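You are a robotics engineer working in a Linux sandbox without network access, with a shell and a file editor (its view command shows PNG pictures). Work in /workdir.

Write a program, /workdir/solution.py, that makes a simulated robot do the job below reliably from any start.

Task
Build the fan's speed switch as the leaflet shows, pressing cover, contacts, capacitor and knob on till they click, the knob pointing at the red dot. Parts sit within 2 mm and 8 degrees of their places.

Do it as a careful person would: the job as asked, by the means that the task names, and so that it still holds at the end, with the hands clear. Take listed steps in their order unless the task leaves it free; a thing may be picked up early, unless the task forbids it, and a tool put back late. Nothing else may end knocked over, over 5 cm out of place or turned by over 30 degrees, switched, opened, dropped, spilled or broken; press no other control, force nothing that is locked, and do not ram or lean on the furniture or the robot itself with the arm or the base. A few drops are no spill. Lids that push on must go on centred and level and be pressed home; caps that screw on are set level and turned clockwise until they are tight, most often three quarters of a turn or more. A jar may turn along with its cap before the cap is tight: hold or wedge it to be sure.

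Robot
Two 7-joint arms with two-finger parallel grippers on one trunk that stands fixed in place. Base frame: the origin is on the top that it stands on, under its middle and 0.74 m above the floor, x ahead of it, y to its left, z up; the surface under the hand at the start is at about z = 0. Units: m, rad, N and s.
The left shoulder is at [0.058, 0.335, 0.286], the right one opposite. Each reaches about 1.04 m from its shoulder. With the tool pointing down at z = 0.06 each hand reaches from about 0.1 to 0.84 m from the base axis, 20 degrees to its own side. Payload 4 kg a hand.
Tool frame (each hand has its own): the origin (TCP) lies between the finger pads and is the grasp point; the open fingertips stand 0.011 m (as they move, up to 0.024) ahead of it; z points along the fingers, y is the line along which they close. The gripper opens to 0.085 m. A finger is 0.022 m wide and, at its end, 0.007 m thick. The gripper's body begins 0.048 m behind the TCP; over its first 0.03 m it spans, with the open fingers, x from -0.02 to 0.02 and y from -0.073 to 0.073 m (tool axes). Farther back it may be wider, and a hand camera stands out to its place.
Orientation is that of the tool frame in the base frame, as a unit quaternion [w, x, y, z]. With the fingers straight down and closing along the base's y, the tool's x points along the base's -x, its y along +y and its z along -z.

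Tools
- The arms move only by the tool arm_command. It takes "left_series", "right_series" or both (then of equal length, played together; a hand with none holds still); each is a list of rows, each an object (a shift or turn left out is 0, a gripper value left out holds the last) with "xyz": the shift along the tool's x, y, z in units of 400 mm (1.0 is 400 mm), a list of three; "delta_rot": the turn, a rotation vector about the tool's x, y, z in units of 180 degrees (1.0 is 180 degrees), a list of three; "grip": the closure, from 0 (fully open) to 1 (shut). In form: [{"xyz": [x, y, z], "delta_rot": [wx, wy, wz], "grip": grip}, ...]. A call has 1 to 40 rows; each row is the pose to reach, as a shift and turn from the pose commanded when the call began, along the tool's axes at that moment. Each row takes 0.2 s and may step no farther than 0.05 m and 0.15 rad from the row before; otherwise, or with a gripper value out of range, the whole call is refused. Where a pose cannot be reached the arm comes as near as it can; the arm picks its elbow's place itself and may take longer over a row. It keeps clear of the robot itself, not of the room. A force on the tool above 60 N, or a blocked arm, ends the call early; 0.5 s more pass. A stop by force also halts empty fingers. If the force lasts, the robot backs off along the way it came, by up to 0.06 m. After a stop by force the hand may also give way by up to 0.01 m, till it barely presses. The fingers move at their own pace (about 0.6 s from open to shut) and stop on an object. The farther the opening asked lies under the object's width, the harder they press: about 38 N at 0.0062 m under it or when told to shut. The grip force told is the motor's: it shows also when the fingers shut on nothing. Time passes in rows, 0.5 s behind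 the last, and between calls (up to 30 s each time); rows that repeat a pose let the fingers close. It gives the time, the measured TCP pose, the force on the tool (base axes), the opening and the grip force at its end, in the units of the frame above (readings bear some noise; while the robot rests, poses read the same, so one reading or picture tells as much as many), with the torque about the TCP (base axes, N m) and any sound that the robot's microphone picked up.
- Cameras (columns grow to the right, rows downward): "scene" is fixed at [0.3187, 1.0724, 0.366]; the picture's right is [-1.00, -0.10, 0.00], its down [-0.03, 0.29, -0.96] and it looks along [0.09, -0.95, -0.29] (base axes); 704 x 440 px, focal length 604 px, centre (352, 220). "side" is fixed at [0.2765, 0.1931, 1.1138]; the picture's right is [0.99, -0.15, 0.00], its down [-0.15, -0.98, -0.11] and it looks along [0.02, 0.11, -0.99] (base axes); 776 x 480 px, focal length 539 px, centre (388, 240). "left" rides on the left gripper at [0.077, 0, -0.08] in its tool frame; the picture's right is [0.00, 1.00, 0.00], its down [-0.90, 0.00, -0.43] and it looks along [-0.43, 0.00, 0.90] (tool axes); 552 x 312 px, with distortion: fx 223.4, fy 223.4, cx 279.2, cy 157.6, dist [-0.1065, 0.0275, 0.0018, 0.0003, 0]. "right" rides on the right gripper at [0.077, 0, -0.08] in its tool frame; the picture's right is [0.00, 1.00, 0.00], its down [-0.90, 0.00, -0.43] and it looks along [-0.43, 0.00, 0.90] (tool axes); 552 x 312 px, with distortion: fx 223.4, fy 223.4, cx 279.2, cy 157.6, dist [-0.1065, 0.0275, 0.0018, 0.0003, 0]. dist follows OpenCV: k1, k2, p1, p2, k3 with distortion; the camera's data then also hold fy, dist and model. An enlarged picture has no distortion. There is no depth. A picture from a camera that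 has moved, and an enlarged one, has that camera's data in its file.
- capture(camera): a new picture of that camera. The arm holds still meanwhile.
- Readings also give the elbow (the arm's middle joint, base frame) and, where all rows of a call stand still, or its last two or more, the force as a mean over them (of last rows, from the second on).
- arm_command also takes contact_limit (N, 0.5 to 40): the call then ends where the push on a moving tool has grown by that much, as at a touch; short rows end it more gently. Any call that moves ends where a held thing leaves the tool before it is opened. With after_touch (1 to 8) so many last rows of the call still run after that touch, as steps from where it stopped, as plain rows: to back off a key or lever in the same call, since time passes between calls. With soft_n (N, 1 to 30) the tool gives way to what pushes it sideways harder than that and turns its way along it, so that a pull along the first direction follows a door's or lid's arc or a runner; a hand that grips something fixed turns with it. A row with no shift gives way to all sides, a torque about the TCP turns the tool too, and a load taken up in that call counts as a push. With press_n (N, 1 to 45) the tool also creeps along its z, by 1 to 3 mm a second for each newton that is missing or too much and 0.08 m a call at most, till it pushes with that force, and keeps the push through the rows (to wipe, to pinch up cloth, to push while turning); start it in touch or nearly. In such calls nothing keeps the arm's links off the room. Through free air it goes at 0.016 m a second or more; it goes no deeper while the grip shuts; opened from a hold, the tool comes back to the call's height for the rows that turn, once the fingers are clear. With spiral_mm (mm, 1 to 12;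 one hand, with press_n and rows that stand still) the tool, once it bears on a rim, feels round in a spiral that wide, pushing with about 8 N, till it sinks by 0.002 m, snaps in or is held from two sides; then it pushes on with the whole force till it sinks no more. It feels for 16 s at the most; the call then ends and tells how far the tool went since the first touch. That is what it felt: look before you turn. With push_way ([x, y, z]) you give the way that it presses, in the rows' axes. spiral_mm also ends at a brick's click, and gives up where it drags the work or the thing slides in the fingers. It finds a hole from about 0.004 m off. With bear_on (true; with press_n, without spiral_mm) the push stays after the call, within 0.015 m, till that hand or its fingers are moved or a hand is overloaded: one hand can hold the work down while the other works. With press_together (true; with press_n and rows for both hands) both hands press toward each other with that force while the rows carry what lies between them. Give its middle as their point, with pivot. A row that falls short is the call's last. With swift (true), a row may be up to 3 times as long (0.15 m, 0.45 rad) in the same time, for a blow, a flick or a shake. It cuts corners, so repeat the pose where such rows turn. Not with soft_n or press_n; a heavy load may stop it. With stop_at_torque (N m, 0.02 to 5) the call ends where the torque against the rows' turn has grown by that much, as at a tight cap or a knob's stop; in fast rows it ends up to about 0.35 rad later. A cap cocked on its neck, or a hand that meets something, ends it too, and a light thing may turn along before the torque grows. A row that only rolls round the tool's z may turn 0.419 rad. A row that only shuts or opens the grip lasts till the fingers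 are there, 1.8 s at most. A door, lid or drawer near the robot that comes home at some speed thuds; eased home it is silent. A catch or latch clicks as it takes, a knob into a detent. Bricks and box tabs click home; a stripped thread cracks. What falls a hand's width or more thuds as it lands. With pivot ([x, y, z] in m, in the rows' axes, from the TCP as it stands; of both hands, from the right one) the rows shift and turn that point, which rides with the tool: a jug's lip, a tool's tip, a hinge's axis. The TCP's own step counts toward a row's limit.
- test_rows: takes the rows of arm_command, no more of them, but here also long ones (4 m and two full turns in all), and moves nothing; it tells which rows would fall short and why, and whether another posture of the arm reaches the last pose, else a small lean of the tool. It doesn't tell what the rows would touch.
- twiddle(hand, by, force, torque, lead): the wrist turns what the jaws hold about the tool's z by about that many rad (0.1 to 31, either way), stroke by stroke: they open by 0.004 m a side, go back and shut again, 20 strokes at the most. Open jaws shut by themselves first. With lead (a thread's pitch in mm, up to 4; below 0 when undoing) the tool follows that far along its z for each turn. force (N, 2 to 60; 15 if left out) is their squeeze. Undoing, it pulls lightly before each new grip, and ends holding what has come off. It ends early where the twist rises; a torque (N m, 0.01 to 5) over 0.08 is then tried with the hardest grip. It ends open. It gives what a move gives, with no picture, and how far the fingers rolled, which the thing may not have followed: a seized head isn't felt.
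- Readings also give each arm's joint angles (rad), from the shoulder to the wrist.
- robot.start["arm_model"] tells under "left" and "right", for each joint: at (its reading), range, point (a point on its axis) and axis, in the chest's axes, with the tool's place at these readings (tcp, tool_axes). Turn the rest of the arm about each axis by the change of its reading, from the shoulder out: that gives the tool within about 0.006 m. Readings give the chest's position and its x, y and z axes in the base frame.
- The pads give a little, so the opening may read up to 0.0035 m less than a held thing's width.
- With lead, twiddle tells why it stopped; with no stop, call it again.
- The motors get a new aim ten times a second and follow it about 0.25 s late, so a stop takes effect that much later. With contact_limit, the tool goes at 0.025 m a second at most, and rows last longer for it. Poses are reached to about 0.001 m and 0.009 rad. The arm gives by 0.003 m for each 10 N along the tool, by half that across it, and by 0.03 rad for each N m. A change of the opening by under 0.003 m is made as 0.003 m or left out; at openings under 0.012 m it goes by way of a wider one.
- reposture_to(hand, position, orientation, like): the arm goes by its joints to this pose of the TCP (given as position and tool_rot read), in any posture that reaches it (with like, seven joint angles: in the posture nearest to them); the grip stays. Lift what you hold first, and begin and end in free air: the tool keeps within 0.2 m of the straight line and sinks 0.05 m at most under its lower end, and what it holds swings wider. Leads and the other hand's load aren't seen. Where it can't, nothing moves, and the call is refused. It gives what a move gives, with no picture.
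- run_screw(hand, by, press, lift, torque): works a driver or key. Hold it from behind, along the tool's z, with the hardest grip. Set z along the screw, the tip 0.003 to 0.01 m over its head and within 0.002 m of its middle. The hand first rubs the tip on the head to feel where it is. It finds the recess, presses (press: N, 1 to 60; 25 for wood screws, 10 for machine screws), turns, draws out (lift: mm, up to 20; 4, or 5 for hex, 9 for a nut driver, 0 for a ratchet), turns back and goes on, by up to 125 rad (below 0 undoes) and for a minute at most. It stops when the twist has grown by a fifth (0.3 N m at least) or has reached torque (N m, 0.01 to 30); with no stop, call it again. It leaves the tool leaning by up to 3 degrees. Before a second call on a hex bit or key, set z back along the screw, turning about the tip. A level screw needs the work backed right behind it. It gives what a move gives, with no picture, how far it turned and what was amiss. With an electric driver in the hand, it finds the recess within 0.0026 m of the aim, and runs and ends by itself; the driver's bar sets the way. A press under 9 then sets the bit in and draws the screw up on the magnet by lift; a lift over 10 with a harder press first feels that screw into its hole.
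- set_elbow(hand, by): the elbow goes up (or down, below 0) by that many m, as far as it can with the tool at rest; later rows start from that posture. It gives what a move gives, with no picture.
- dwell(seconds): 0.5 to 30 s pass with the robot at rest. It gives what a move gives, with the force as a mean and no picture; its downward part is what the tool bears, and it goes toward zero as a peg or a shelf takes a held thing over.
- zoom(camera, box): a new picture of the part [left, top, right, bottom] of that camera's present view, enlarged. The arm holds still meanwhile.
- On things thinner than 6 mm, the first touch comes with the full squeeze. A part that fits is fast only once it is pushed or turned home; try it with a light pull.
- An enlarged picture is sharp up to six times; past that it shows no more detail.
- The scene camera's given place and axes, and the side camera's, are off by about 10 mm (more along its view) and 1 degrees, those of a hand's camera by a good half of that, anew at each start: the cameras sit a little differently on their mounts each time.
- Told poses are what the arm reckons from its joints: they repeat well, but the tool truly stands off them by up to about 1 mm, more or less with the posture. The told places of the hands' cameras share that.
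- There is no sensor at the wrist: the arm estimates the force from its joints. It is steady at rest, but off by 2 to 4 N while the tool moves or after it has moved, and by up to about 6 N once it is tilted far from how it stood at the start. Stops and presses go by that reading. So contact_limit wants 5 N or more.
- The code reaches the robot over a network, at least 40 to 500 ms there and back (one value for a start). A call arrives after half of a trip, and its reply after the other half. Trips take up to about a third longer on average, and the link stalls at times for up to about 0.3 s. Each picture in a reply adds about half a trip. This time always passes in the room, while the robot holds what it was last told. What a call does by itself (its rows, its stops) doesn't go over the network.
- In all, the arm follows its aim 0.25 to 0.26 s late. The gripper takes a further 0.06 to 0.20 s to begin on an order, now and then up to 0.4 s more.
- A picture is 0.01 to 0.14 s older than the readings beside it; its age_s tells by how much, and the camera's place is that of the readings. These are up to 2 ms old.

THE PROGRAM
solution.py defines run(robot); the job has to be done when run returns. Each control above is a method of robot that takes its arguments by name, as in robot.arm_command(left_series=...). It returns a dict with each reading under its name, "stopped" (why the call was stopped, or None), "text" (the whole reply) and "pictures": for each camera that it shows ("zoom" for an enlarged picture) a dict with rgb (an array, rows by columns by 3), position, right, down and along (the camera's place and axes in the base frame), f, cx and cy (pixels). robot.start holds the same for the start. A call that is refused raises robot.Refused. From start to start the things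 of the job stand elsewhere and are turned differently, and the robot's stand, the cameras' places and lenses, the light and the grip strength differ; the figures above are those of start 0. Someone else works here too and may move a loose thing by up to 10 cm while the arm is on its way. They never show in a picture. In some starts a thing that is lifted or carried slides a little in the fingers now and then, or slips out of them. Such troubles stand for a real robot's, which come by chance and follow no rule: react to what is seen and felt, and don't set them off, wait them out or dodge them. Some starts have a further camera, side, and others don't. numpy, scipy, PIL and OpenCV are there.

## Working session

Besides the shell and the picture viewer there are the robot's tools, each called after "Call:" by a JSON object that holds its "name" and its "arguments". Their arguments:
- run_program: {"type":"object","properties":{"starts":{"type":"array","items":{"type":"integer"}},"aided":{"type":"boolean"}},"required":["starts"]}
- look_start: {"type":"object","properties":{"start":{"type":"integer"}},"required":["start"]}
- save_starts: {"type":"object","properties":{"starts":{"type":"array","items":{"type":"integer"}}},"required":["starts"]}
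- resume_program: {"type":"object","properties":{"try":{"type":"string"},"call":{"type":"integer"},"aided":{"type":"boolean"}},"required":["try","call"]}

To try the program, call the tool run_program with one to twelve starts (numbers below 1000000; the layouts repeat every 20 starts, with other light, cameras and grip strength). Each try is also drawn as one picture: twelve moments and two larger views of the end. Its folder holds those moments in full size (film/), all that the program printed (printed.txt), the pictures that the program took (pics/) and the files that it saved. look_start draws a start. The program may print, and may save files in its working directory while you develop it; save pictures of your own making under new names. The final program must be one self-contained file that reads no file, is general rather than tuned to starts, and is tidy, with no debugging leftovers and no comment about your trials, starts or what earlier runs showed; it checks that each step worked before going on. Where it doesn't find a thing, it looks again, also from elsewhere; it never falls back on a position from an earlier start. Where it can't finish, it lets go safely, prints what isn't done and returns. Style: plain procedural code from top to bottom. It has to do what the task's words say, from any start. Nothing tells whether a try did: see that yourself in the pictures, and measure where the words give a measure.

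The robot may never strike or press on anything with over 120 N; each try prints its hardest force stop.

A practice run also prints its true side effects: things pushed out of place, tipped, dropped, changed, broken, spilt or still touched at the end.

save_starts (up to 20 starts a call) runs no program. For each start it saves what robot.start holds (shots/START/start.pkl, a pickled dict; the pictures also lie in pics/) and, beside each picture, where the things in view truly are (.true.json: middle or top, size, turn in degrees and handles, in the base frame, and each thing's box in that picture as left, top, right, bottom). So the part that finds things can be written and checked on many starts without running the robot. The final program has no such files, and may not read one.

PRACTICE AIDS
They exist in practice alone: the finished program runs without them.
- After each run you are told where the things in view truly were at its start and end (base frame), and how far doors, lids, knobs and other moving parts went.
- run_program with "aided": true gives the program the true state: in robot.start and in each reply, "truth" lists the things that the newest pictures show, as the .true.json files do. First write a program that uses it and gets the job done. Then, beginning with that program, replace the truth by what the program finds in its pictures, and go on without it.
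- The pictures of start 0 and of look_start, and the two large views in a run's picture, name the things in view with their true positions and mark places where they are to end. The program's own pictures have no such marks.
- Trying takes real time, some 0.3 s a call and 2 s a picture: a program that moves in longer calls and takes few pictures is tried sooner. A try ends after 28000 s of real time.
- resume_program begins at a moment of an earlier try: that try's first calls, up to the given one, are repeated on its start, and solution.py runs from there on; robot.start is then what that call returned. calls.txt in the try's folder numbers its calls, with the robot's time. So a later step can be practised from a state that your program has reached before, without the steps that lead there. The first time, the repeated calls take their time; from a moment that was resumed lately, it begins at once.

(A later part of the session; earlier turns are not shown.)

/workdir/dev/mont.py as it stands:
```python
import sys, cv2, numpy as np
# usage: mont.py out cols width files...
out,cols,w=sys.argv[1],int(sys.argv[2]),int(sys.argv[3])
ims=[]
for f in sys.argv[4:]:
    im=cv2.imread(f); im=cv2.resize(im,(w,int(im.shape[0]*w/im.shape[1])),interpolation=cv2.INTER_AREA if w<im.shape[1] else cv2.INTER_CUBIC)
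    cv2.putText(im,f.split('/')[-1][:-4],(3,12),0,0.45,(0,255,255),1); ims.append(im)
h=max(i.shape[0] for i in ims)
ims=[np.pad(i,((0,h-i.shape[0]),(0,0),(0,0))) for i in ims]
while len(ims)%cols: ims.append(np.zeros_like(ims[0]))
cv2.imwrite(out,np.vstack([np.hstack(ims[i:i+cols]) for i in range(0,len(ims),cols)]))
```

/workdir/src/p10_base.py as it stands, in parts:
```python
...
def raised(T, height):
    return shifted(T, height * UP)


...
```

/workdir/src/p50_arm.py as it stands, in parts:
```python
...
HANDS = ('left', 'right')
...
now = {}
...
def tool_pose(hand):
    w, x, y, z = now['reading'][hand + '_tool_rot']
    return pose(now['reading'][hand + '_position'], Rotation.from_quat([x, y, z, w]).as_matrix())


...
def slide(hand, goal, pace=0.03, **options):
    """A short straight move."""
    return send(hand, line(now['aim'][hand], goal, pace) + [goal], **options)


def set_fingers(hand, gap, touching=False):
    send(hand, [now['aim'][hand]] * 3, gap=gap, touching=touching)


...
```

View /workdir/dev/m.png

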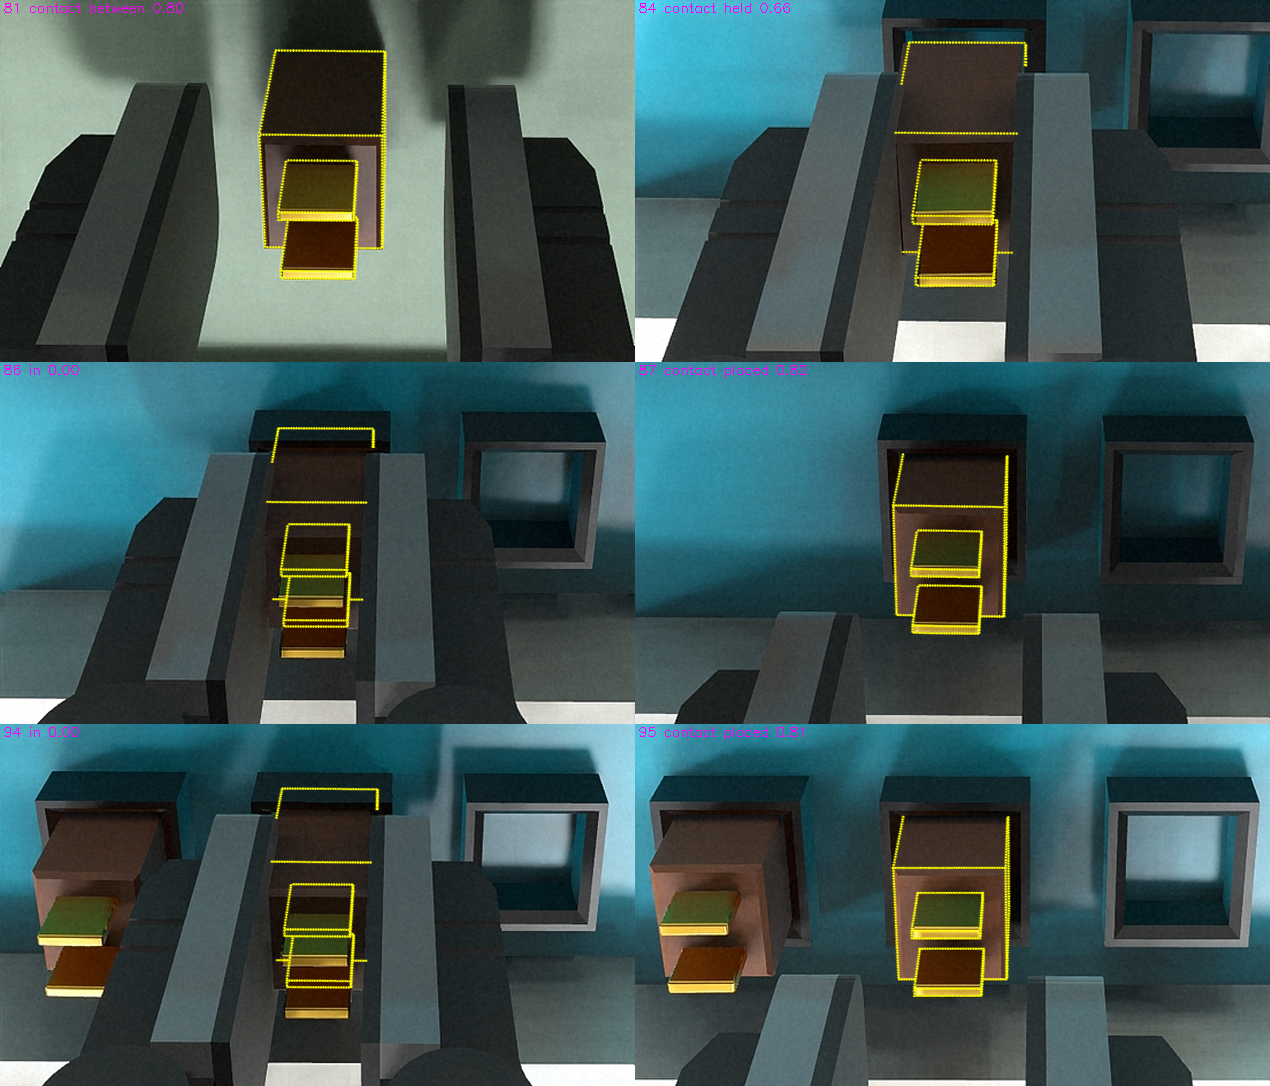

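```bash
cd /workdir; head -5 runs/008_start0/calls.txt | cut -c1-200; awk 'NR>=215 && NR<=245' runs/008_start0/calls.txt | cut -c1-160; ls runs/008_start0; du -sh runs/008_start0
```

```text
1 13.9 s reposture_to
2 15.0 s arm_command
3 15.2 s capture
4 18.3 s arm_command
5 18.5 s zoom
215 276.4 s arm_command
216 276.7 s capture
217 280.7 s arm_command
218 280.9 s zoom
219 282.2 s arm_command
220 284.3 s arm_command
221 284.6 s zoom
222 286.4 s arm_command
223 289.9 s arm_command
224 290.2 s zoom
225 290.5 s zoom
226 291.9 s arm_command
227 292.1 s zoom
228 292.5 s zoom
229 293.8 s arm_command
230 295.6 s arm_command
231 297.5 s arm_command
232 299.4 s arm_command
233 301.4 s arm_command
234 301.6 s zoom
235 303.7 s arm_command
236 305.6 s arm_command
237 305.8 s capture
238 306.1 s zoom
239 308.0 s arm_command
240 308.2 s capture
241 311.2 s arm_command
242 311.4 s zoom
243 312.7 s arm_command
244 314.8 s arm_command
245 315.0 s zoom
calls.txt
film
film.png
log.pkl
pics
printed.txt
solution.py
trace.txt
117M	runs/008_start0
```

```bash
cd /workdir; df -h . | tail -1; cat > dev/exp_head.py <<'E'

np.set_printoptions(suppress=True,linewidth=200,precision=2)
_send=send
def send(hand,poses,gap=None,touching=False,**o):
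    s=_send(hand,poses,gap,touching,**o); r=now['reading']
    print('send',len(poses),gap,o,'pos',np.round(tool_pose(hand)[:3,3]*1e3,1),'F',r[hand+'_ft_force'],'M',r[hand+'_moment'],'open',r[hand+'_opening'],[l[:260] for l in r['text'].split('\n') if not l.startswith(('left','right','chest','time'))],'t',r['time'])
    return s
def truth(word):
    tr=now['robot'].capture(camera='side')['truth']; print('   TRUTH',[(t['name'],t['centre'],t['foot_top_z'],t['yaw'],t['tilt']) for t in tr if word in t['name'] and t['foot_top_z'][0]>.01])
def begin(robot):
    now.clear(); now.update(robot=robot, reading=robot.start, placed=[], loose=[], clicked=False, aim={}, settled={}, mount={}, base={'left':np.array([.06,.33]),'right':np.array([.06,-.33])})
    for hand in HANDS: now['aim'][hand], now['settled'][hand] = tool_pose(hand), 1
E
cat > dev/bx.sh <<'E'
#!/bin/bash
cd /workdir; cat src/p10_base.py src/p20_mesh.py src/p30_parts.py src/p40_fit.py src/p45_search.py src/p50_arm.py dev/exp_head.py dev/exp.py > solution.py
E
chmod +x dev/bx.sh
cat > dev/exp.py <<'E'
def run(robot):
    begin(robot); hand='left'; print(list(robot.start.keys()))
    send(hand,[now['aim'][hand]]*3,press_n=12,spiral_mm=2)
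    print(now['reading'].keys())
    truth('contact')
    set_fingers(hand,.015,True)
    A=now['aim'][hand]
    slide(hand,raised(A,.03),pace=.01)
    set_fingers(hand,0)
    slide(hand,raised(A,.005),pace=.004,contact_limit=6)
    for f in (15,25,35,45):
        send(hand,[now['aim'][hand]]*5,press_n=f)
        if 'snap' in now['reading']['text']: break
    slide(hand,raised(A,.05),pace=.01)
    truth('contact')
E
dev/bx.sh
```

```text
/dev/vda        252G  1.7G   80G   3% /
```

Call:
{"name": "resume_program", "arguments": {"try": "008_start0", "call": 230, "aided": true}}

```text
start 0: the program ran to its end; ended at 326 s after 10 calls; force stops 0; side effects: none; picture: runs/009_start0/film.png
truly, at the start (base frame, m): weighted fan foot middle [0.346, 0.22, 0.025], turned -131.0 degrees; key spring middle [0.536, 0.464, 0.011], turned -118.0 degrees; red switch key middle [0.549, 0.357, 0.017], turned -118.0 degrees; key spring middle [0.515, 0.426, 0.011], turned -118.0 degrees; white switch key middle [0.59, 0.435, 0.017], turned -118.0 degrees; key spring middle [0.494, 0.387, 0.011], turned -118.0 degrees; yellow switch key middle [0.528, 0.319, 0.017], turned -118.0 degrees; key spring middle [0.473, 0.348, 0.011], turned -118.0 degrees; blue switch key middle [0.57, 0.396, 0.017], turned -118.0 degrees; latch bar middle [0.622, 0.343, 0.012], turned -118.0 degrees; contact block middle [0.211, 0.115, 0.016], turned -135.0 degrees; contact block middle [0.172, 0.076, 0.016], turned -135.0 degrees; contact block middle [0.132, 0.036, 0.016], turned -135.0 degrees; switch cover middle [0.265, -0.018, 0.014], turned -135.0 degrees; capacitor middle [0.243, 0.067, 0.019], turned -135.0 degrees; timer knob middle [0.18, 0.005, 0.013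], turned -135.0 degrees
truly, at the end (base frame, m): weighted fan foot middle [0.346, 0.22, 0.025], turned -131.0 degrees; key spring middle [0.337, 0.278, 0.031], turned -136.0 degrees; red switch key middle [0.338, 0.278, 0.05], turned -131.0 degrees; key spring middle [0.321, 0.258, 0.031], turned -143.0 degrees; white switch key middle [0.321, 0.258, 0.05], turned -131.0 degrees; key spring middle [0.304, 0.238, 0.031], turned -131.0 degrees; yellow switch key middle [0.304, 0.239, 0.05], turned -131.0 degrees; key spring middle [0.287, 0.219, 0.031], turned -131.0 degrees; blue switch key middle [0.287, 0.219, 0.05], turned -131.0 degrees; latch bar middle [0.331, 0.233, 0.032], turned -131.0 degrees; contact block middle [0.363, 0.222, 0.036], turned -130.0 degrees; contact block middle [0.172, 0.076, 0.016], turned -135.0 degrees; contact block middle [0.132, 0.036, 0.016], turned -135.0 degrees; switch cover middle [0.319, 0.244, 0.034], turned -131.0 degrees; capacitor middle [0.243, 0.067, 0.019], turned -135.0 degrees; timer knob middle [0.18, 0.005, 0.013], turned -135.0 degrees
['stopped', 'text', 'time', 'left_position', 'left_tool_rot', 'left_ft_force', 'left_moment', 'left_opening', 'left_finger_force', 'left_joint angles', 'left_elbow', 'right_position', 'right_tool_rot', 'right_ft_force', 'right_moment', 'right_opening', 'right_finger_force', 'right_joint angles', 'right_elbow', "left joints allow a turn about the tool's z of", 'chest position', 'chest axes', 'stopped in row 5 (left hand)', 'truth', 'pictures', 'arm_model']
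send 3 None {'press_n': 12, 'spiral_mm': 2} pos [363.9 221.   59.8] F [1.1, 3.5, 8.5] M [0.13, 0.01, -0.1] open 0.0122 ['the left tool went since the first touch: [-0.0001, -0.0001, -0.0041]'] t 312.7
dict_keys(['stopped', 'text', 'time', 'left_position', 'left_tool_rot', 'left_ft_force', 'left_mean force', 'left_moment', 'left_opening', 'left_finger_force', 'left_joint angles', 'left_elbow', 'right_position', 'right_tool_rot', 'right_ft_force', 'right_mean force', 'right_moment', 'right_opening', 'right_finger_force', 'right_joint angles', 'right_elbow', "left joints allow a turn about the tool's z of", 'the left tool went since the first touch', 'chest position', 'chest axes', 'truth', 'pictures'])
   TRUTH [('contact block', [0.363, 0.222, 0.037], [0.025, 0.049], -131.0, 1)]
send 3 0.015 {} pos [363.9 221.   59.9] F [0.0, -0.2, 0.2] M [0.13, 0.0, -0.07] open 0.0147 [] t 315.0
send 5 None {} pos [362.7 219.6  87.4] F [1.6, -0.6, -0.6] M [0.12, 0.22, -0.17] open 0.0147 [] t 316.7
send 3 0 {} pos [362.2 219.7  87. ] F [1.7, -0.7, -0.1] M [0.16, 0.25, -0.08] open 0.0 [] t 318.2
send 7 None {'contact_limit': 6} pos [363.3 220.4  73.2] F [0.3, 0.0, 2.2] M [0.05, 0.01, 0.06] open 0.0 ["stopped in row 6 (left hand): the force on the tool changed by as much as was asked; the commanded pose now lies on the row's line, as far along as the tool got"] t 320.0
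send 5 None {'press_n': 15} pos [364.1 220.1  72.8] F [-1.1, 1.1, 16.5] M [0.08, 0.08, 0.08] open 0.0 [] t 321.8
send 5 None {'press_n': 25} pos [363.6 220.4  71.8] F [-2.5, 2.1, 24.5] M [0.1, 0.22, 0.0] open 0.0 ['heard: snap'] t 323.5
send 5 None {} pos [363.9 221.1 100.3] F [0.3, -1.0, -0.6] M [0.12, 0.06, -0.15] open 0.0 [] t 325.2
   TRUTH [('contact block', [0.363, 0.222, 0.036], [0.024, 0.048], -130.0, 0)]
```

```bash
cd /workdir; python - <<'E'
import pickle,json,glob,numpy as np
np.set_printoptions(precision=3,suppress=True,linewidth=200)
for s in range(20):
    st=pickle.load(open(f'shots/{s}/start.pkl','rb'))
    T={}
    for f in glob.glob(f'shots/{s}/pics/*.true.json'):
        j=json.load(open(f)); j=j if isinstance(j,list) else j.get('things',j)
        for t in j: T[(t['name'],tuple(t['centre']))]=t
    foot=[t for t in T.values() if 'foot' in t['name']][0]
    a=np.radians(foot['yaw']); R=np.array([[np.cos(a),np.sin(a)],[-np.sin(a),np.cos(a)]]); c=np.array(foot['centre'][:2])
    f=lambda p:np.round(R@(np.array(p[:2])-c),2)
    print(s,list(st['pictures']),foot['centre'],foot['yaw'],'bases',f([.06,.33]),f([.06,-.33]),'hands',f(st['left_position']),round(st['left_position'][2],2),f(st['right_position']),round(st['right_position'][2],2),'scene',f(st['pictures']['scene']['position']),round(st['pictures']['scene']['position'][2],2))
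print(set(t['name'] for t in T.values())); print(foot)
E
python dev/mont.py dev/m.png 4 400 $(for s in 0 1 2 4 7 11 14 17 18 19 9 13; do cp shots/$s/pics/*_scene.png /tmp/s$s.png; echo /tmp/s$s.png; done)
```

```text
0 ['scene', 'right', 'left', 'side'] [0.346, 0.22, 0.025] -131.0 bases [ 0.1  -0.29] [0.6  0.14] hands [-0.33 -0.19] 0.26 [0.4  0.39] 0.24 scene [-0.63 -0.58] 0.37
1 ['scene', 'right', 'left', 'side'] [0.232, -0.088, 0.025] -101.0 bases [-0.38 -0.25] [ 0.27 -0.12] hands [-0.19  0.19] 0.22 [0.23 0.23] 0.27 scene [-0.8 -0.2] 0.41
2 ['scene', 'right', 'left', 'side'] [0.382, 0.209, 0.025] -143.0 bases [ 0.18 -0.29] [0.58 0.24] hands [-0.3  -0.22] 0.28 [0.11 0.14] 0.25 scene [-0.76 -0.32] 0.4
3 ['scene', 'right', 'left', 'side'] [0.357, 0.211, 0.025] -137.0 bases [ 0.14 -0.29] [0.59 0.19] hands [-0.22 -0.13] 0.33 [0.31 0.35] 0.24 scene [-0.61 -0.56] 0.43
4 ['scene', 'right', 'left', 'side'] [0.214, -0.085, 0.025] -84.0 bases [-0.43 -0.11] [ 0.23 -0.18] hands [-0.1   0.17] 0.27 [0.39 0.25] 0.26 scene [-0.49 -0.34] 0.85
5 ['scene', 'right', 'left', 'side'] [0.393, 0.215, 0.025] -133.0 bases [ 0.14 -0.32] [0.63 0.13] hands [-0.33 -0.19] 0.26 [0.42 0.36] 0.24 scene [-0.75 -0.06] 0.67
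6 ['scene', 'right', 'left', 'side'] [0.401, 0.2, 0.025] -140.0 bases [ 0.18 -0.32] [0.6  0.19] hands [-0.29 -0.29] 0.29 [0.32 0.33] 0.24 scene [ 0.64 -0.4 ] 0.72
7 ['scene', 'right', 'left', 'side'] [0.398, 0.205, 0.025] -130.0 bases [ 0.12 -0.34] [0.63 0.08] hands [-0.27 -0.2 ] 0.3 [0.38 0.27] 0.24 scene [-0.8  -0.34] 0.39
8 ['scene', 'right', 'left', 'side'] [0.379, 0.209, 0.025] -148.0 bases [ 0.21 -0.27] [0.56 0.29] hands [-0.2  -0.22] 0.31 [0.29 0.46] 0.24 scene [-0.55 -0.68] 0.35
9 ['scene', 'right', 'left', 'side'] [0.374, 0.223, 0.025] -126.0 bases [ 0.1  -0.32] [0.63 0.07] hands [-0.35 -0.15] 0.31 [0.39 0.27] 0.24 scene [ 0.78 -0.64] 0.92
10 ['scene', 'right', 'left', 'side'] [0.364, 0.243, 0.025] -133.0 bases [ 0.14 -0.28] [0.63 0.17] hands [-0.19 -0.12] 0.29 [0.42 0.4 ] 0.24 scene [-0.74 -0.39] 0.38
11 ['scene', 'right', 'left', 'side'] [0.368, 0.207, 0.025] -141.0 bases [ 0.16 -0.29] [0.58 0.22] hands [-0.21 -0.15] 0.27 [0.3  0.36] 0.24 scene [-0.7 -0.5] 0.39
12 ['scene', 'right', 'left', 'side'] [0.371, 0.202, 0.025] -134.0 bases [ 0.12 -0.31] [0.6  0.15] hands [-0.37 -0.19] 0.27 [0.38 0.38] 0.24 scene [-0.75 -0.18] 0.7
13 ['scene', 'right', 'left', 'side'] [0.36, 0.236, 0.025] -142.0 bases [ 0.18 -0.26] [0.58 0.26] hands [-0.27 -0.18] 0.3 [0.3  0.39] 0.24 scene [ 0.59 -0.24] 0.81
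14 ['scene', 'right', 'left', 'side'] [0.187, 0.129, 0.025] -89.0 bases [-0.2  -0.12] [ 0.46 -0.13] hands [-0.39  0.27] 0.22 [0.09 0.19] 0.22 scene [ 0.42 -0.47] 0.79
15 ['scene', 'right', 'left', 'side'] [0.358, 0.215, 0.025] -136.0 bases [ 0.13 -0.29] [0.59 0.19] hands [-0.24 -0.22] 0.35 [0.32 0.34] 0.24 scene [-0.63 -0.53] 0.49
16 ['scene', 'right', 'left', 'side'] [0.385, 0.19, 0.025] -130.0 bases [ 0.1  -0.34] [0.61 0.09] hands [-0.23 -0.23] 0.33 [0.36 0.27] 0.24 scene [-0.83 -0.33] 0.33
17 ['scene', 'right', 'left', 'side'] [0.232, -0.101, 0.025] -87.0 bases [-0.44 -0.15] [ 0.22 -0.18] hands [-0.09  0.15] 0.25 [0.37 0.17] 0.25 scene [-0.49 -0.41] 0.81
18 ['scene', 'right', 'left', 'side'] [0.368, -0.184, 0.025] -56.0 bases [-0.6   0.03] [-0.05 -0.34] hands [-0.43  0.3 ] 0.24 [ 0.22 -0.12] 0.3 scene [-0.69 -0.25] 0.77
19 ['scene', 'right', 'left', 'side'] [0.188, 0.124, 0.025] -99.0 bases [-0.18 -0.16] [ 0.47 -0.06] hands [-0.49  0.13] 0.3 [-0.    0.27] 0.25 scene [ 0.56 -0.36] 0.76
{'latch bar', 'blue switch key', 'weighted fan foot', 'contact block', 'key spring', 'timer knob', 'white switch key', 'switch cover', 'red switch key', 'capacitor', 'yellow switch key'}
{'name': 'weighted fan foot', 'centre': [0.188, 0.124, 0.025], 'size': [0.197, 0.164, 0.05], 'yaw': -99.0, 'tilt': 0, 'foot_top_z': [0.0, 0.05], 'box': [-6, -4, 42, 42]}
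```

View /workdir/dev/m.png

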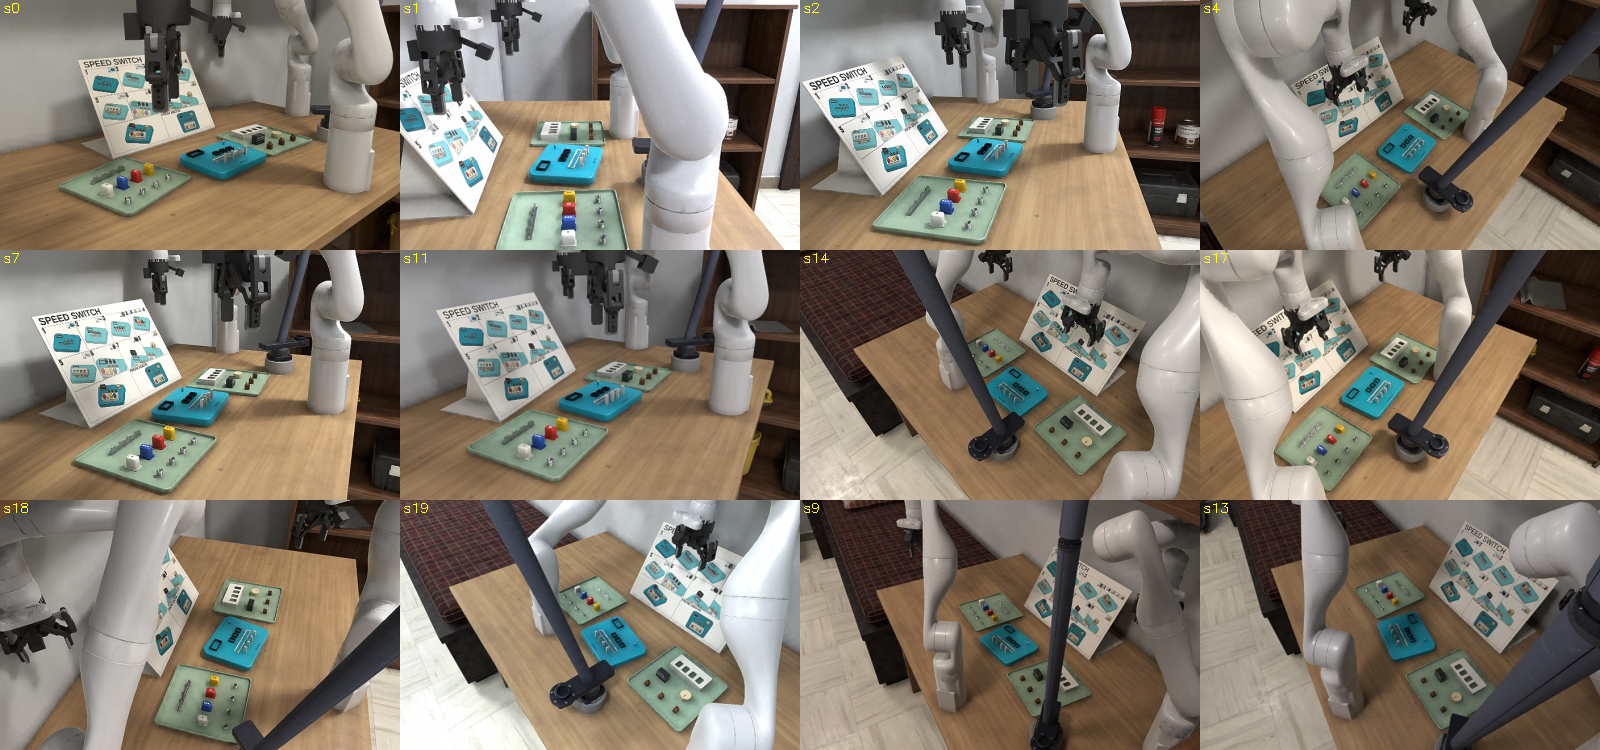

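```bash
cd /workdir; python dev/mont.py dev/m.png 3 530 $(for s in 0 1 8 14 18 19; do cp shots/$s/pics/*_side.png /tmp/d$s.png; echo /tmp/d$s.png; done) $(for s in 6 9 13; do cp shots/$s/pics/*_scene.png /tmp/s$s.png; echo /tmp/s$s.png; done)
```

```text
(no output)
```

View /workdir/dev/m.png

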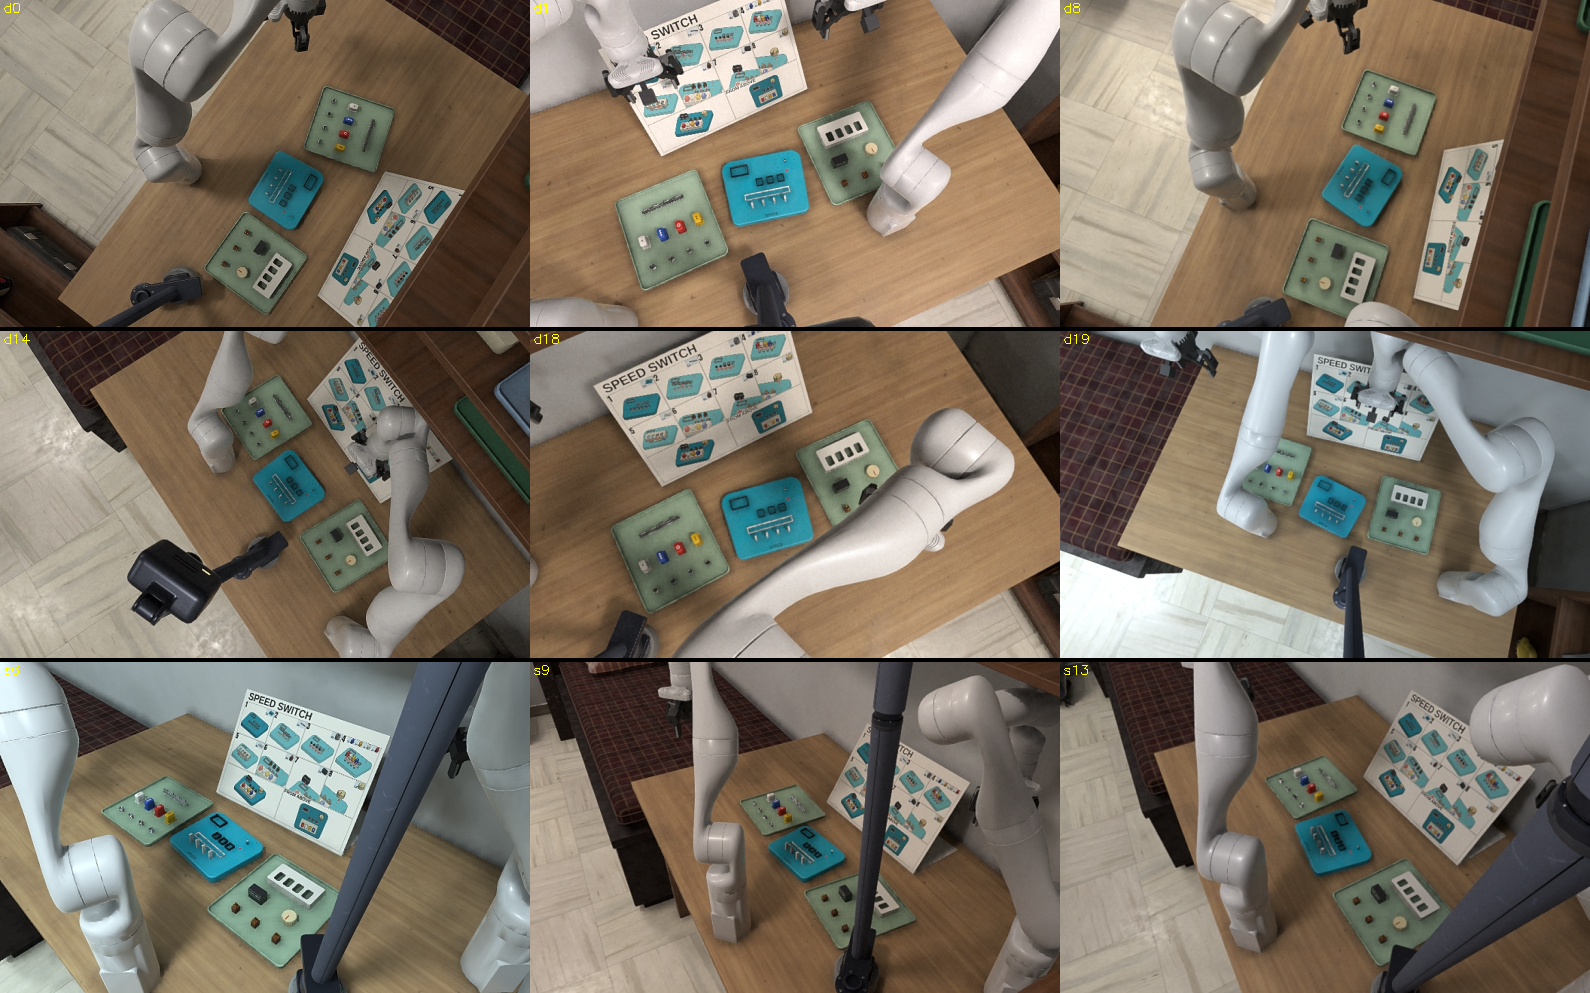

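```bash
cd /workdir; python - <<'E'
import pickle,json,glob,numpy as np,cv2
np.set_printoptions(precision=3,suppress=True,linewidth=200)
for s in (0,8,9,13,14,19,18,1,4):
    st=pickle.load(open(f'shots/{s}/start.pkl','rb'))
    print(s,st['left_elbow'],st['right_elbow'],st['pictures']['side']['position'])
a=cv2.imread(glob.glob('shots/9/pics/*_side.png')[0]); b=cv2.imread(glob.glob('shots/9/pics/*_scene.png')[0])
im=np.zeros((max(a.shape[0],b.shape[0]),a.shape[1]+b.shape[1],3),np.uint8); im[:a.shape[0],:a.shape[1]]=a; im[:b.shape[0],a.shape[1]:]=b; cv2.imwrite('dev/m.png',im); print(a.shape,b.shape)
E
```

```text
0 [0.2029, 0.3941, 0.6761] [0.2201, -0.062, 0.5678] [0.277 0.193 1.114]
8 [0.1852, 0.319, 0.6881] [0.198, -0.077, 0.5931] [0.184 0.033 1.093]
9 [0.231, 0.3749, 0.6681] [0.1091, -0.089, 0.6271] [ 0.184 -0.071  1.021]
13 [0.233, 0.341, 0.6687] [0.1329, -0.047, 0.588] [0.416 0.436 1.053]
14 [0.2339, 0.3398, 0.669] [0.1951, -0.187, 0.6579] [-0.024 -0.037  1.393]
19 [0.3829, 0.2841, 0.552] [0.2379, -0.138, 0.616] [-0.017  0.079  1.072]
18 [0.185, 0.089, 0.608] [0.117, -0.3009, 0.7019] [ 0.173 -0.321  1.065]
1 [0.248, 0.2661, 0.6571] [0.19, -0.5768, 0.601] [-0.084 -0.04   0.995]
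4 [0.176, 0.2542, 0.6828] [0.286, -0.228, 0.626] [ 0.202 -0.042  1.082]
(480, 776, 3) (440, 704, 3)
```

View /workdir/dev/m.png

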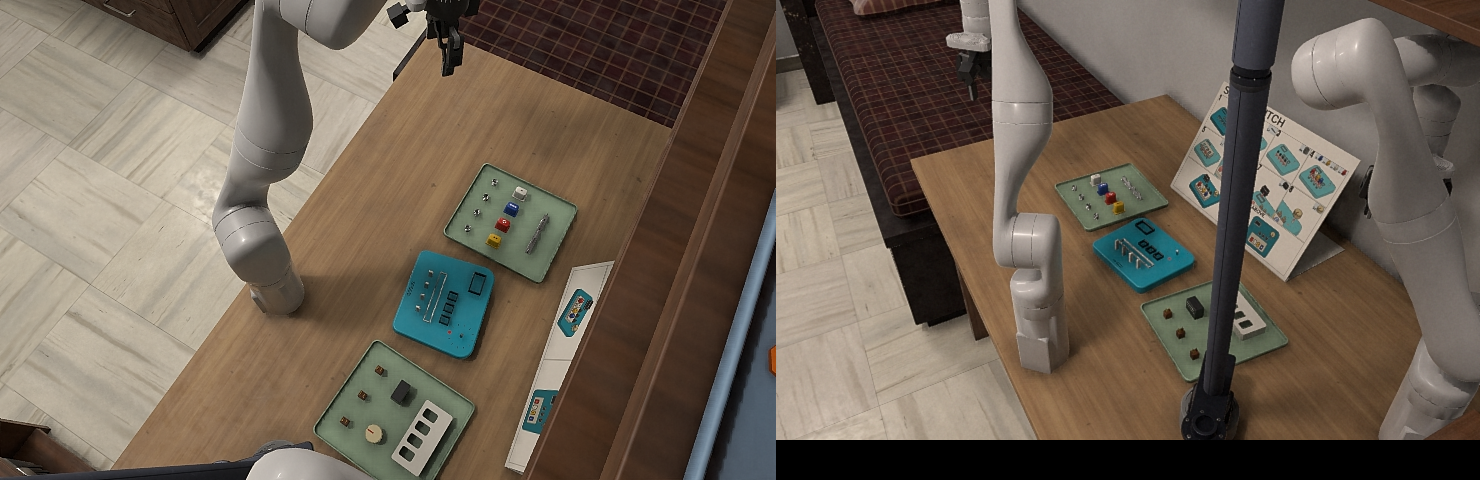

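```bash
cd /workdir; python - <<'E'
import pickle,json,glob,numpy as np,cv2
np.set_printoptions(precision=3,suppress=True,linewidth=200)
st=pickle.load(open(f'shots/9/start.pkl','rb'))
def plane(p,a,b):
    r=lambda u:np.array(p['right'])*(u[0]-p['cx'])/p['f']+np.array(p['down'])*(u[1]-p['cy'])/p['f']+np.array(p['along'])
    n=np.cross(r(a),r(b)); n/=np.linalg.norm(n); return n,n@p['position']
n1,d1=plane(st['pictures']['side'],(727,0),(523,480)); n2,d2=plane(st['pictures']['scene'],(599,0),(704,48))
u=np.cross(n1,n2); u/=np.linalg.norm(u); print('dir',u)
p=np.linalg.solve(np.array([n1,n2,u]),[d1,d2,u@[.374,.223,0]]); print('nearest point to foot',p,np.linalg.norm(p[:2]-[.374,.223]))
E
```

```text
dir [-0.701 -0.712 -0.045]
nearest point to foot [0.456 0.1   0.67 ] 0.14739540296360976
```

```bash
cd /workdir; python - <<'E'
import pickle,json,glob,numpy as np,cv2
np.set_printoptions(precision=2,suppress=True,linewidth=200)
for s in range(20):
    st=pickle.load(open(f'shots/{s}/start.pkl','rb'))
    if s==0:
        print(st['arm_model']['left']); print({k:v for k,v in st.items() if 'allow' in k}); print(st.keys())
    print(s,'L',np.array(st['left_joint angles']),round(st['left_elbow'][2],2),np.array(st['left_tool_rot']),'R',np.array(st['right_joint angles']),round(st['right_elbow'][2],2),np.array(st['right_tool_rot']))
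E
grep -h "allow" runs/009_start0/printed.txt | head -2 | cut -c1-100
```

```text
{'at': [-0.38519, 0.37734, 0.3646, 1.56957, -0.14032, 1.22033, -2.36702], 'range': [[-3.05433, 3.05433], [-2.19911, 2.19911], [-3.05433, 3.05433], [0.03491, 2.53073], [-3.05433, 3.05433], [-2.04204, 2.04204], [-3.05433, 3.05433]], 'point': [[0.06, 0.33, -0.1283], [0.058, 0.335, 0.0], [0.1274, 0.37, 0.1956], [0.2034, 0.3944, 0.3904], [0.3476, 0.5266, 0.318], [0.4188, 0.5961, 0.2817], [0.419, 0.596, 0.1142]], 'axis': [[0.0, 0.0, -1.0], [-0.3758, 0.9267, 0.0], [0.3414, 0.1385, 0.9297], [-0.6583, 0.7412, 0.1314], [0.6713, 0.657, -0.343], [-0.6994, 0.7147, 0.0001], [0.0002, 0.0003, -1.0]], 'slides': [False, False, False, False, False, False, False], 'tcp': [0.419, 0.5961, -0.0278], 'tool_axes': [[-1.0, 0.0, -0.0002], [0.0, 1.0, 0.0003], [0.0002, 0.0003, -1.0]]}
{}
dict_keys(['stopped', 'text', 'time', 'left_position', 'left_tool_rot', 'left_ft_force', 'left_moment', 'left_opening', 'left_finger_force', 'left_joint angles', 'left_elbow', 'right_position', 'right_tool_rot', 'right_ft_force', 'right_moment', 'right_opening', 'right_finger_force', 'right_joint angles', 'right_elbow', 'chest position', 'chest axes', 'pictures', 'arm_model'])
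0 L [-0.39  0.38  0.36  1.57 -0.14  1.22 -2.37] 0.68 [0. 0. 1. 0.] R [-2.14 -0.82 -1.23  1.96 -0.76  1.54 -2.07] 0.57 [0. 0. 1. 0.]
1 L [ 0.35  0.5  -0.36  1.51  0.18  1.16  2.39] 0.66 [0. 0. 1. 0.] R [ 2.02 -0.74  1.37  1.84  0.72  1.5   2.37] 0.6 [0. 0. 1. 0.]
2 L [-0.1   0.5   0.65  1.36 -0.3   1.38 -2.39] 0.65 [ 0. -0.  1.  0.] R [-1.78 -0.59 -2.21  1.44 -0.48  1.35  2.74] 0.63 [0. 0. 1. 0.]
3 L [ 0.47  0.28  1.06  1.61 -0.25  1.4  -2.52] 0.69 [ 0. -0.  1.  0.] R [-1.85 -0.73 -1.3   1.96 -0.71  1.45 -2.4 ] 0.6 [ 0. -0.  1.  0.]
4 L [ 0.62  0.34 -0.18  1.57  0.07  1.23  2.33] 0.68 [ 0.  0.  1. -0.] R [ 0.46  0.61  1.25  1.54 -0.59  1.41 -2.32] 0.63 [ 0. -0.  1.  0.]
5 L [-0.27  0.47  0.45  1.43 -0.21  1.29 -2.4 ] 0.66 [0. 0. 1. 0.] R [-2.14 -0.82 -1.23  1.96 -0.76  1.54 -2.07] 0.57 [0. 0. 1. 0.]
6 L [-0.41  0.41  0.35  1.41 -0.14  1.35 -2.37] 0.67 [0. 0. 1. 0.] R [-1.81 -0.61 -1.4   1.96 -0.62  1.35 -2.54] 0.63 [0. 0. 1. 0.]
7 L [-0.07  0.31  0.63  1.57 -0.18  1.32 -2.42] 0.69 [0. 0. 1. 0.] R [-1.8  -0.47 -1.54  1.96 -0.5   1.24 -2.7 ] 0.66 [-0.  0.  1. -0.]
8 L [ 0.15  0.29  0.78  1.58 -0.21  1.36 -2.49] 0.69 [0. 0. 1. 0.] R [-2.1  -0.74 -1.3   1.96 -0.71  1.46 -2.15] 0.59 [0. 0. 1. 0.]
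9 L [-0.22  0.43  0.58  1.37 -0.23  1.42 -2.34] 0.67 [0. 0. 1. 0.] R [-1.81 -0.61 -1.4   1.96 -0.62  1.35 -2.54] 0.63 [0. 0. 1. 0.]
10 L [ 0.05  0.18  0.51  1.74 -0.09  1.25 -2.67] 0.7 [0. 0. 1. 0.] R [-2.1  -0.73 -1.31  1.96 -0.7   1.45 -2.16] 0.6 [ 0.  0.  1. -0.]
11 L [ 0.08  0.25  0.51  1.72 -0.13  1.21 -2.68] 0.69 [0. 0. 1. 0.] R [-1.83 -0.69 -1.33  1.96 -0.68  1.41 -2.45] 0.61 [ 0. -0.  1.  0.]
12 L [-0.22  0.55  0.59  1.33 -0.3   1.36 -2.33] 0.64 [0. 0. 1. 0.] R [-2.09 -0.68 -1.35  1.96 -0.67  1.41 -2.21] 0.61 [ 0. -0.  1.  0.]
13 L [-0.02  0.41  0.71  1.44 -0.27  1.39 -2.41] 0.67 [ 0. -0.  1.  0.] R [-1.86 -0.75 -1.28  1.96 -0.72  1.47 -2.38] 0.59 [0. 0. 1. 0.]
14 L [-0.02  0.42  0.62  1.68 -0.27  1.13 -2.42] 0.67 [0. 0. 1. 0.] R [ 0.84  0.49 -0.04  1.49  0.02  1.16  2.26] 0.66 [0. 0. 1. 0.]
15 L [-0.13  0.17  0.57  1.54 -0.1   1.46 -2.44] 0.7 [ 0.  0.  1. -0.] R [-1.81 -0.61 -1.4   1.96 -0.62  1.34 -2.54] 0.63 [ 0. -0.  1. -0.]
16 L [-0.06  0.1   0.56  1.68 -0.05  1.38 -2.52] 0.7 [-0.  0.  1.  0.] R [-1.86 -0.75 -1.28  1.96 -0.72  1.47 -2.38] 0.59 [ 0. -0.  1.  0.]
17 L [ 0.9   0.4   0.14  1.54 -0.06  1.2   2.39] 0.67 [0. 0. 1. 0.] R [ 0.38  0.33  0.98  1.79 -0.3   1.18 -2.45] 0.68 [ 0. -0.  1.  0.]
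18 L [-2.09 -0.68 -1.34  1.96 -0.67  1.41 -2.21] 0.61 [0. 0. 1. 0.] R [ 0.61  0.14  1.06  1.78 -0.12  1.29 -2.66] 0.7 [0. 0. 1. 0.]
19 L [ 0.18  0.87  1.85  1.57 -0.85  1.79 -1.58] 0.55 [ 0. -0.  1. -0.] R [ 0.84  0.67  0.07  1.07 -0.04  1.41  2.35] 0.62 [0. 0. 1. 0.]
['stopped', 'text', 'time', 'left_position', 'left_tool_rot', 'left_ft_force', 'left_moment', 'left_
dict_keys(['stopped', 'text', 'time', 'left_position', 'left_tool_rot', 'left_ft_force', 'left_mean 
```

```bash
cd /workdir; cat > dev/truths.py <<'E'
import pickle,json,glob,numpy as np
def things(s):
    T={}
    for f in glob.glob(f'/workdir/shots/{s}/pics/*.true.json'):
        j=json.load(open(f)); j=j if isinstance(j,list) else j.get('things',j)
        for t in j: T[(t['name'],tuple(t['centre']))]=t
    return list(T.values())
def start(s): return pickle.load(open(f'/workdir/shots/{s}/start.pkl','rb'))
E
python - <<'E'
import sys; sys.path.insert(0,'/workdir/dev')
from truths import *
np.set_printoptions(precision=3,suppress=True,linewidth=200)
for s in range(20):
    T=things(s); P=np.array([t['centre'][:2] for t in T]); foot=[t for t in T if 'foot' in t['name']][0]
    out=[]
    for b in ((.06,.33),(.06,-.33)):
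        d=np.linalg.norm(P-b,axis=1); out.append(f"{d.min():.3f}({T[d.argmin()]['name'][:7]}) {d.max():.3f}({T[d.argmax()]['name'][:7]}) foot {np.linalg.norm(np.array(foot['centre'][:2])-b):.2f}")
    d=np.linalg.norm(P,axis=1)
    print(s,len(T),'L',out[0],' R',out[1],' origin %.3f'%d.min(),T[d.argmin()]['name'])
E
```

```text
0 16 L 0.263(contact) 0.562(latch b) foot 0.31  R 0.356(timer k) 0.931(white s) foot 0.62  origin 0.137 contact block
1 16 L 0.146(key spr) 0.719(contact) foot 0.45  R 0.108(contact) 0.573(white s) foot 0.30  origin 0.181 key spring
2 16 L 0.267(contact) 0.562(white s) foot 0.34  R 0.357(timer k) 0.939(key spr) foot 0.63  origin 0.141 contact block
3 16 L 0.283(contact) 0.572(white s) foot 0.32  R 0.347(timer k) 0.939(key spr) foot 0.62  origin 0.147 contact block
4 16 L 0.142(key spr) 0.713(timer k) foot 0.44  R 0.113(contact) 0.578(white s) foot 0.29  origin 0.186 key spring
5 16 L 0.278(contact) 0.549(white s) foot 0.35  R 0.357(timer k) 0.936(key spr) foot 0.64  origin 0.154 contact block
6 16 L 0.233(contact) 0.546(latch b) foot 0.36  R 0.384(timer k) 0.938(key spr) foot 0.63  origin 0.144 contact block
7 16 L 0.236(contact) 0.544(white s) foot 0.36  R 0.372(timer k) 0.947(key spr) foot 0.63  origin 0.133 contact block
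8 16 L 0.254(contact) 0.540(white s) foot 0.34  R 0.361(timer k) 0.941(key spr) foot 0.63  origin 0.134 contact block
9 16 L 0.256(contact) 0.557(white s) foot 0.33  R 0.366(timer k) 0.940(key spr) foot 0.64  origin 0.139 contact block
10 16 L 0.257(contact) 0.544(white s) foot 0.32  R 0.381(timer k) 0.945(key spr) foot 0.65  origin 0.156 contact block
11 16 L 0.263(contact) 0.537(white s) foot 0.33  R 0.356(timer k) 0.932(key spr) foot 0.62  origin 0.137 contact block
12 16 L 0.279(contact) 0.551(latch b) foot 0.34  R 0.349(timer k) 0.922(key spr) foot 0.62  origin 0.147 contact block
13 16 L 0.245(contact) 0.554(latch b) foot 0.31  R 0.364(timer k) 0.937(key spr) foot 0.64  origin 0.129 contact block
14 16 L 0.130(key spr) 0.525(timer k) foot 0.24  R 0.176(contact) 0.782(white s) foot 0.48  origin 0.175 contact block
15 16 L 0.285(contact) 0.538(white s) foot 0.32  R 0.350(timer k) 0.933(key spr) foot 0.62  origin 0.151 contact block
16 16 L 0.241(contact) 0.563(latch b) foot 0.35  R 0.362(timer k) 0.930(key spr) foot 0.61  origin 0.124 contact block
17 16 L 0.150(key spr) 0.719(contact) foot 0.46  R 0.108(contact) 0.569(white s) foot 0.29  origin 0.181 key spring
18 16 L 0.301(white s) 0.897(contact) foot 0.60  R 0.293(key spr) 0.522(switch ) foot 0.34  origin 0.127 key spring
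19 16 L 0.125(key spr) 0.523(timer k) foot 0.24  R 0.187(contact) 0.782(white s) foot 0.47  origin 0.180 contact block
```

```bash
cd /workdir; python - <<'E'
import glob,numpy as np,cv2
ims=[]
for s,c in ((1,'scene'),(17,'scene'),(2,'scene'),(4,'scene')):
    ims.append(cv2.resize(cv2.imread(glob.glob(f'shots/{s}/pics/*_{c}.png')[0]),(704,440)))
    print(cv2.imread(glob.glob(f'shots/{s}/pics/*_{c}.png')[0]).shape)
cv2.imwrite('dev/m.png',np.vstack([np.hstack(ims[:2]),np.hstack(ims[2:])]))
E
```

```text
(440, 704, 3)
(440, 704, 3)
(440, 704, 3)
(440, 704, 3)
```

View /workdir/dev/m.png

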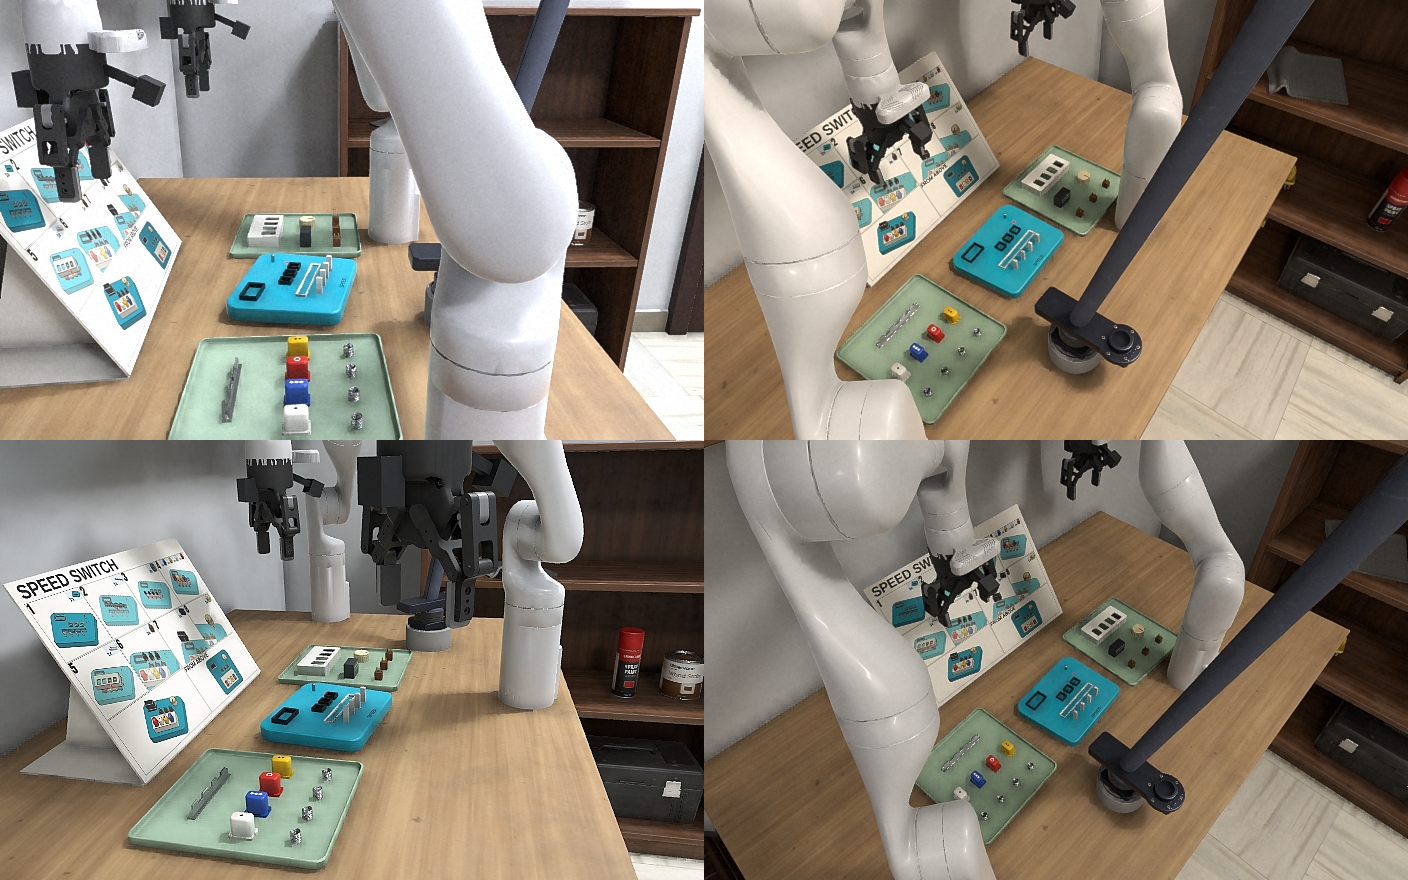

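```bash
cd /workdir; python - <<'E'
import sys; sys.path.insert(0,'/workdir/dev')
from truths import *
np.set_printoptions(precision=3,suppress=True,linewidth=200)
def hit(s,u,z,cam='scene'):
    p=start(s)['pictures'][cam]; r=np.array(p['right'])*(u[0]-p['cx'])/p['f']+np.array(p['down'])*(u[1]-p['cy'])/p['f']+np.array(p['along']); o=np.array(p['position']); return o+r*(z-o[2])/r[2]
print('s17 shelf floor',hit(17,(696,382),-.74),hit(17,(540,305),-.74),'table corners',hit(17,(592,157),0),hit(17,(326,57),0),'leaflet bottom',hit(17,(296,166),0),hit(17,(168,286),0))
print('s1 table right edge',hit(1,(150,178),0),hit(1,(360,178),0),'leaflet',hit(1,(182,242),0),hit(1,(130,376),0))
print('s19 side',hit(19,(776*(1545-1060)/530,480*(595-331)/328),0,'side'))
E
```

```text
s17 shelf floor [-0.731 -0.835 -0.74 ] [-0.208 -0.823 -0.74 ] table corners [-0.154 -0.745  0.   ] [ 0.671 -0.74   0.   ] leaflet bottom [ 0.427 -0.296  0.   ] [0.411 0.12  0.   ]
s1 table right edge [ 0.641 -0.69   0.   ] [ 0.114 -0.668  0.   ] leaflet [ 0.463 -0.264  0.   ] [0.429 0.148 0.   ]
s19 side [ 0.13  -0.628  0.   ]
```

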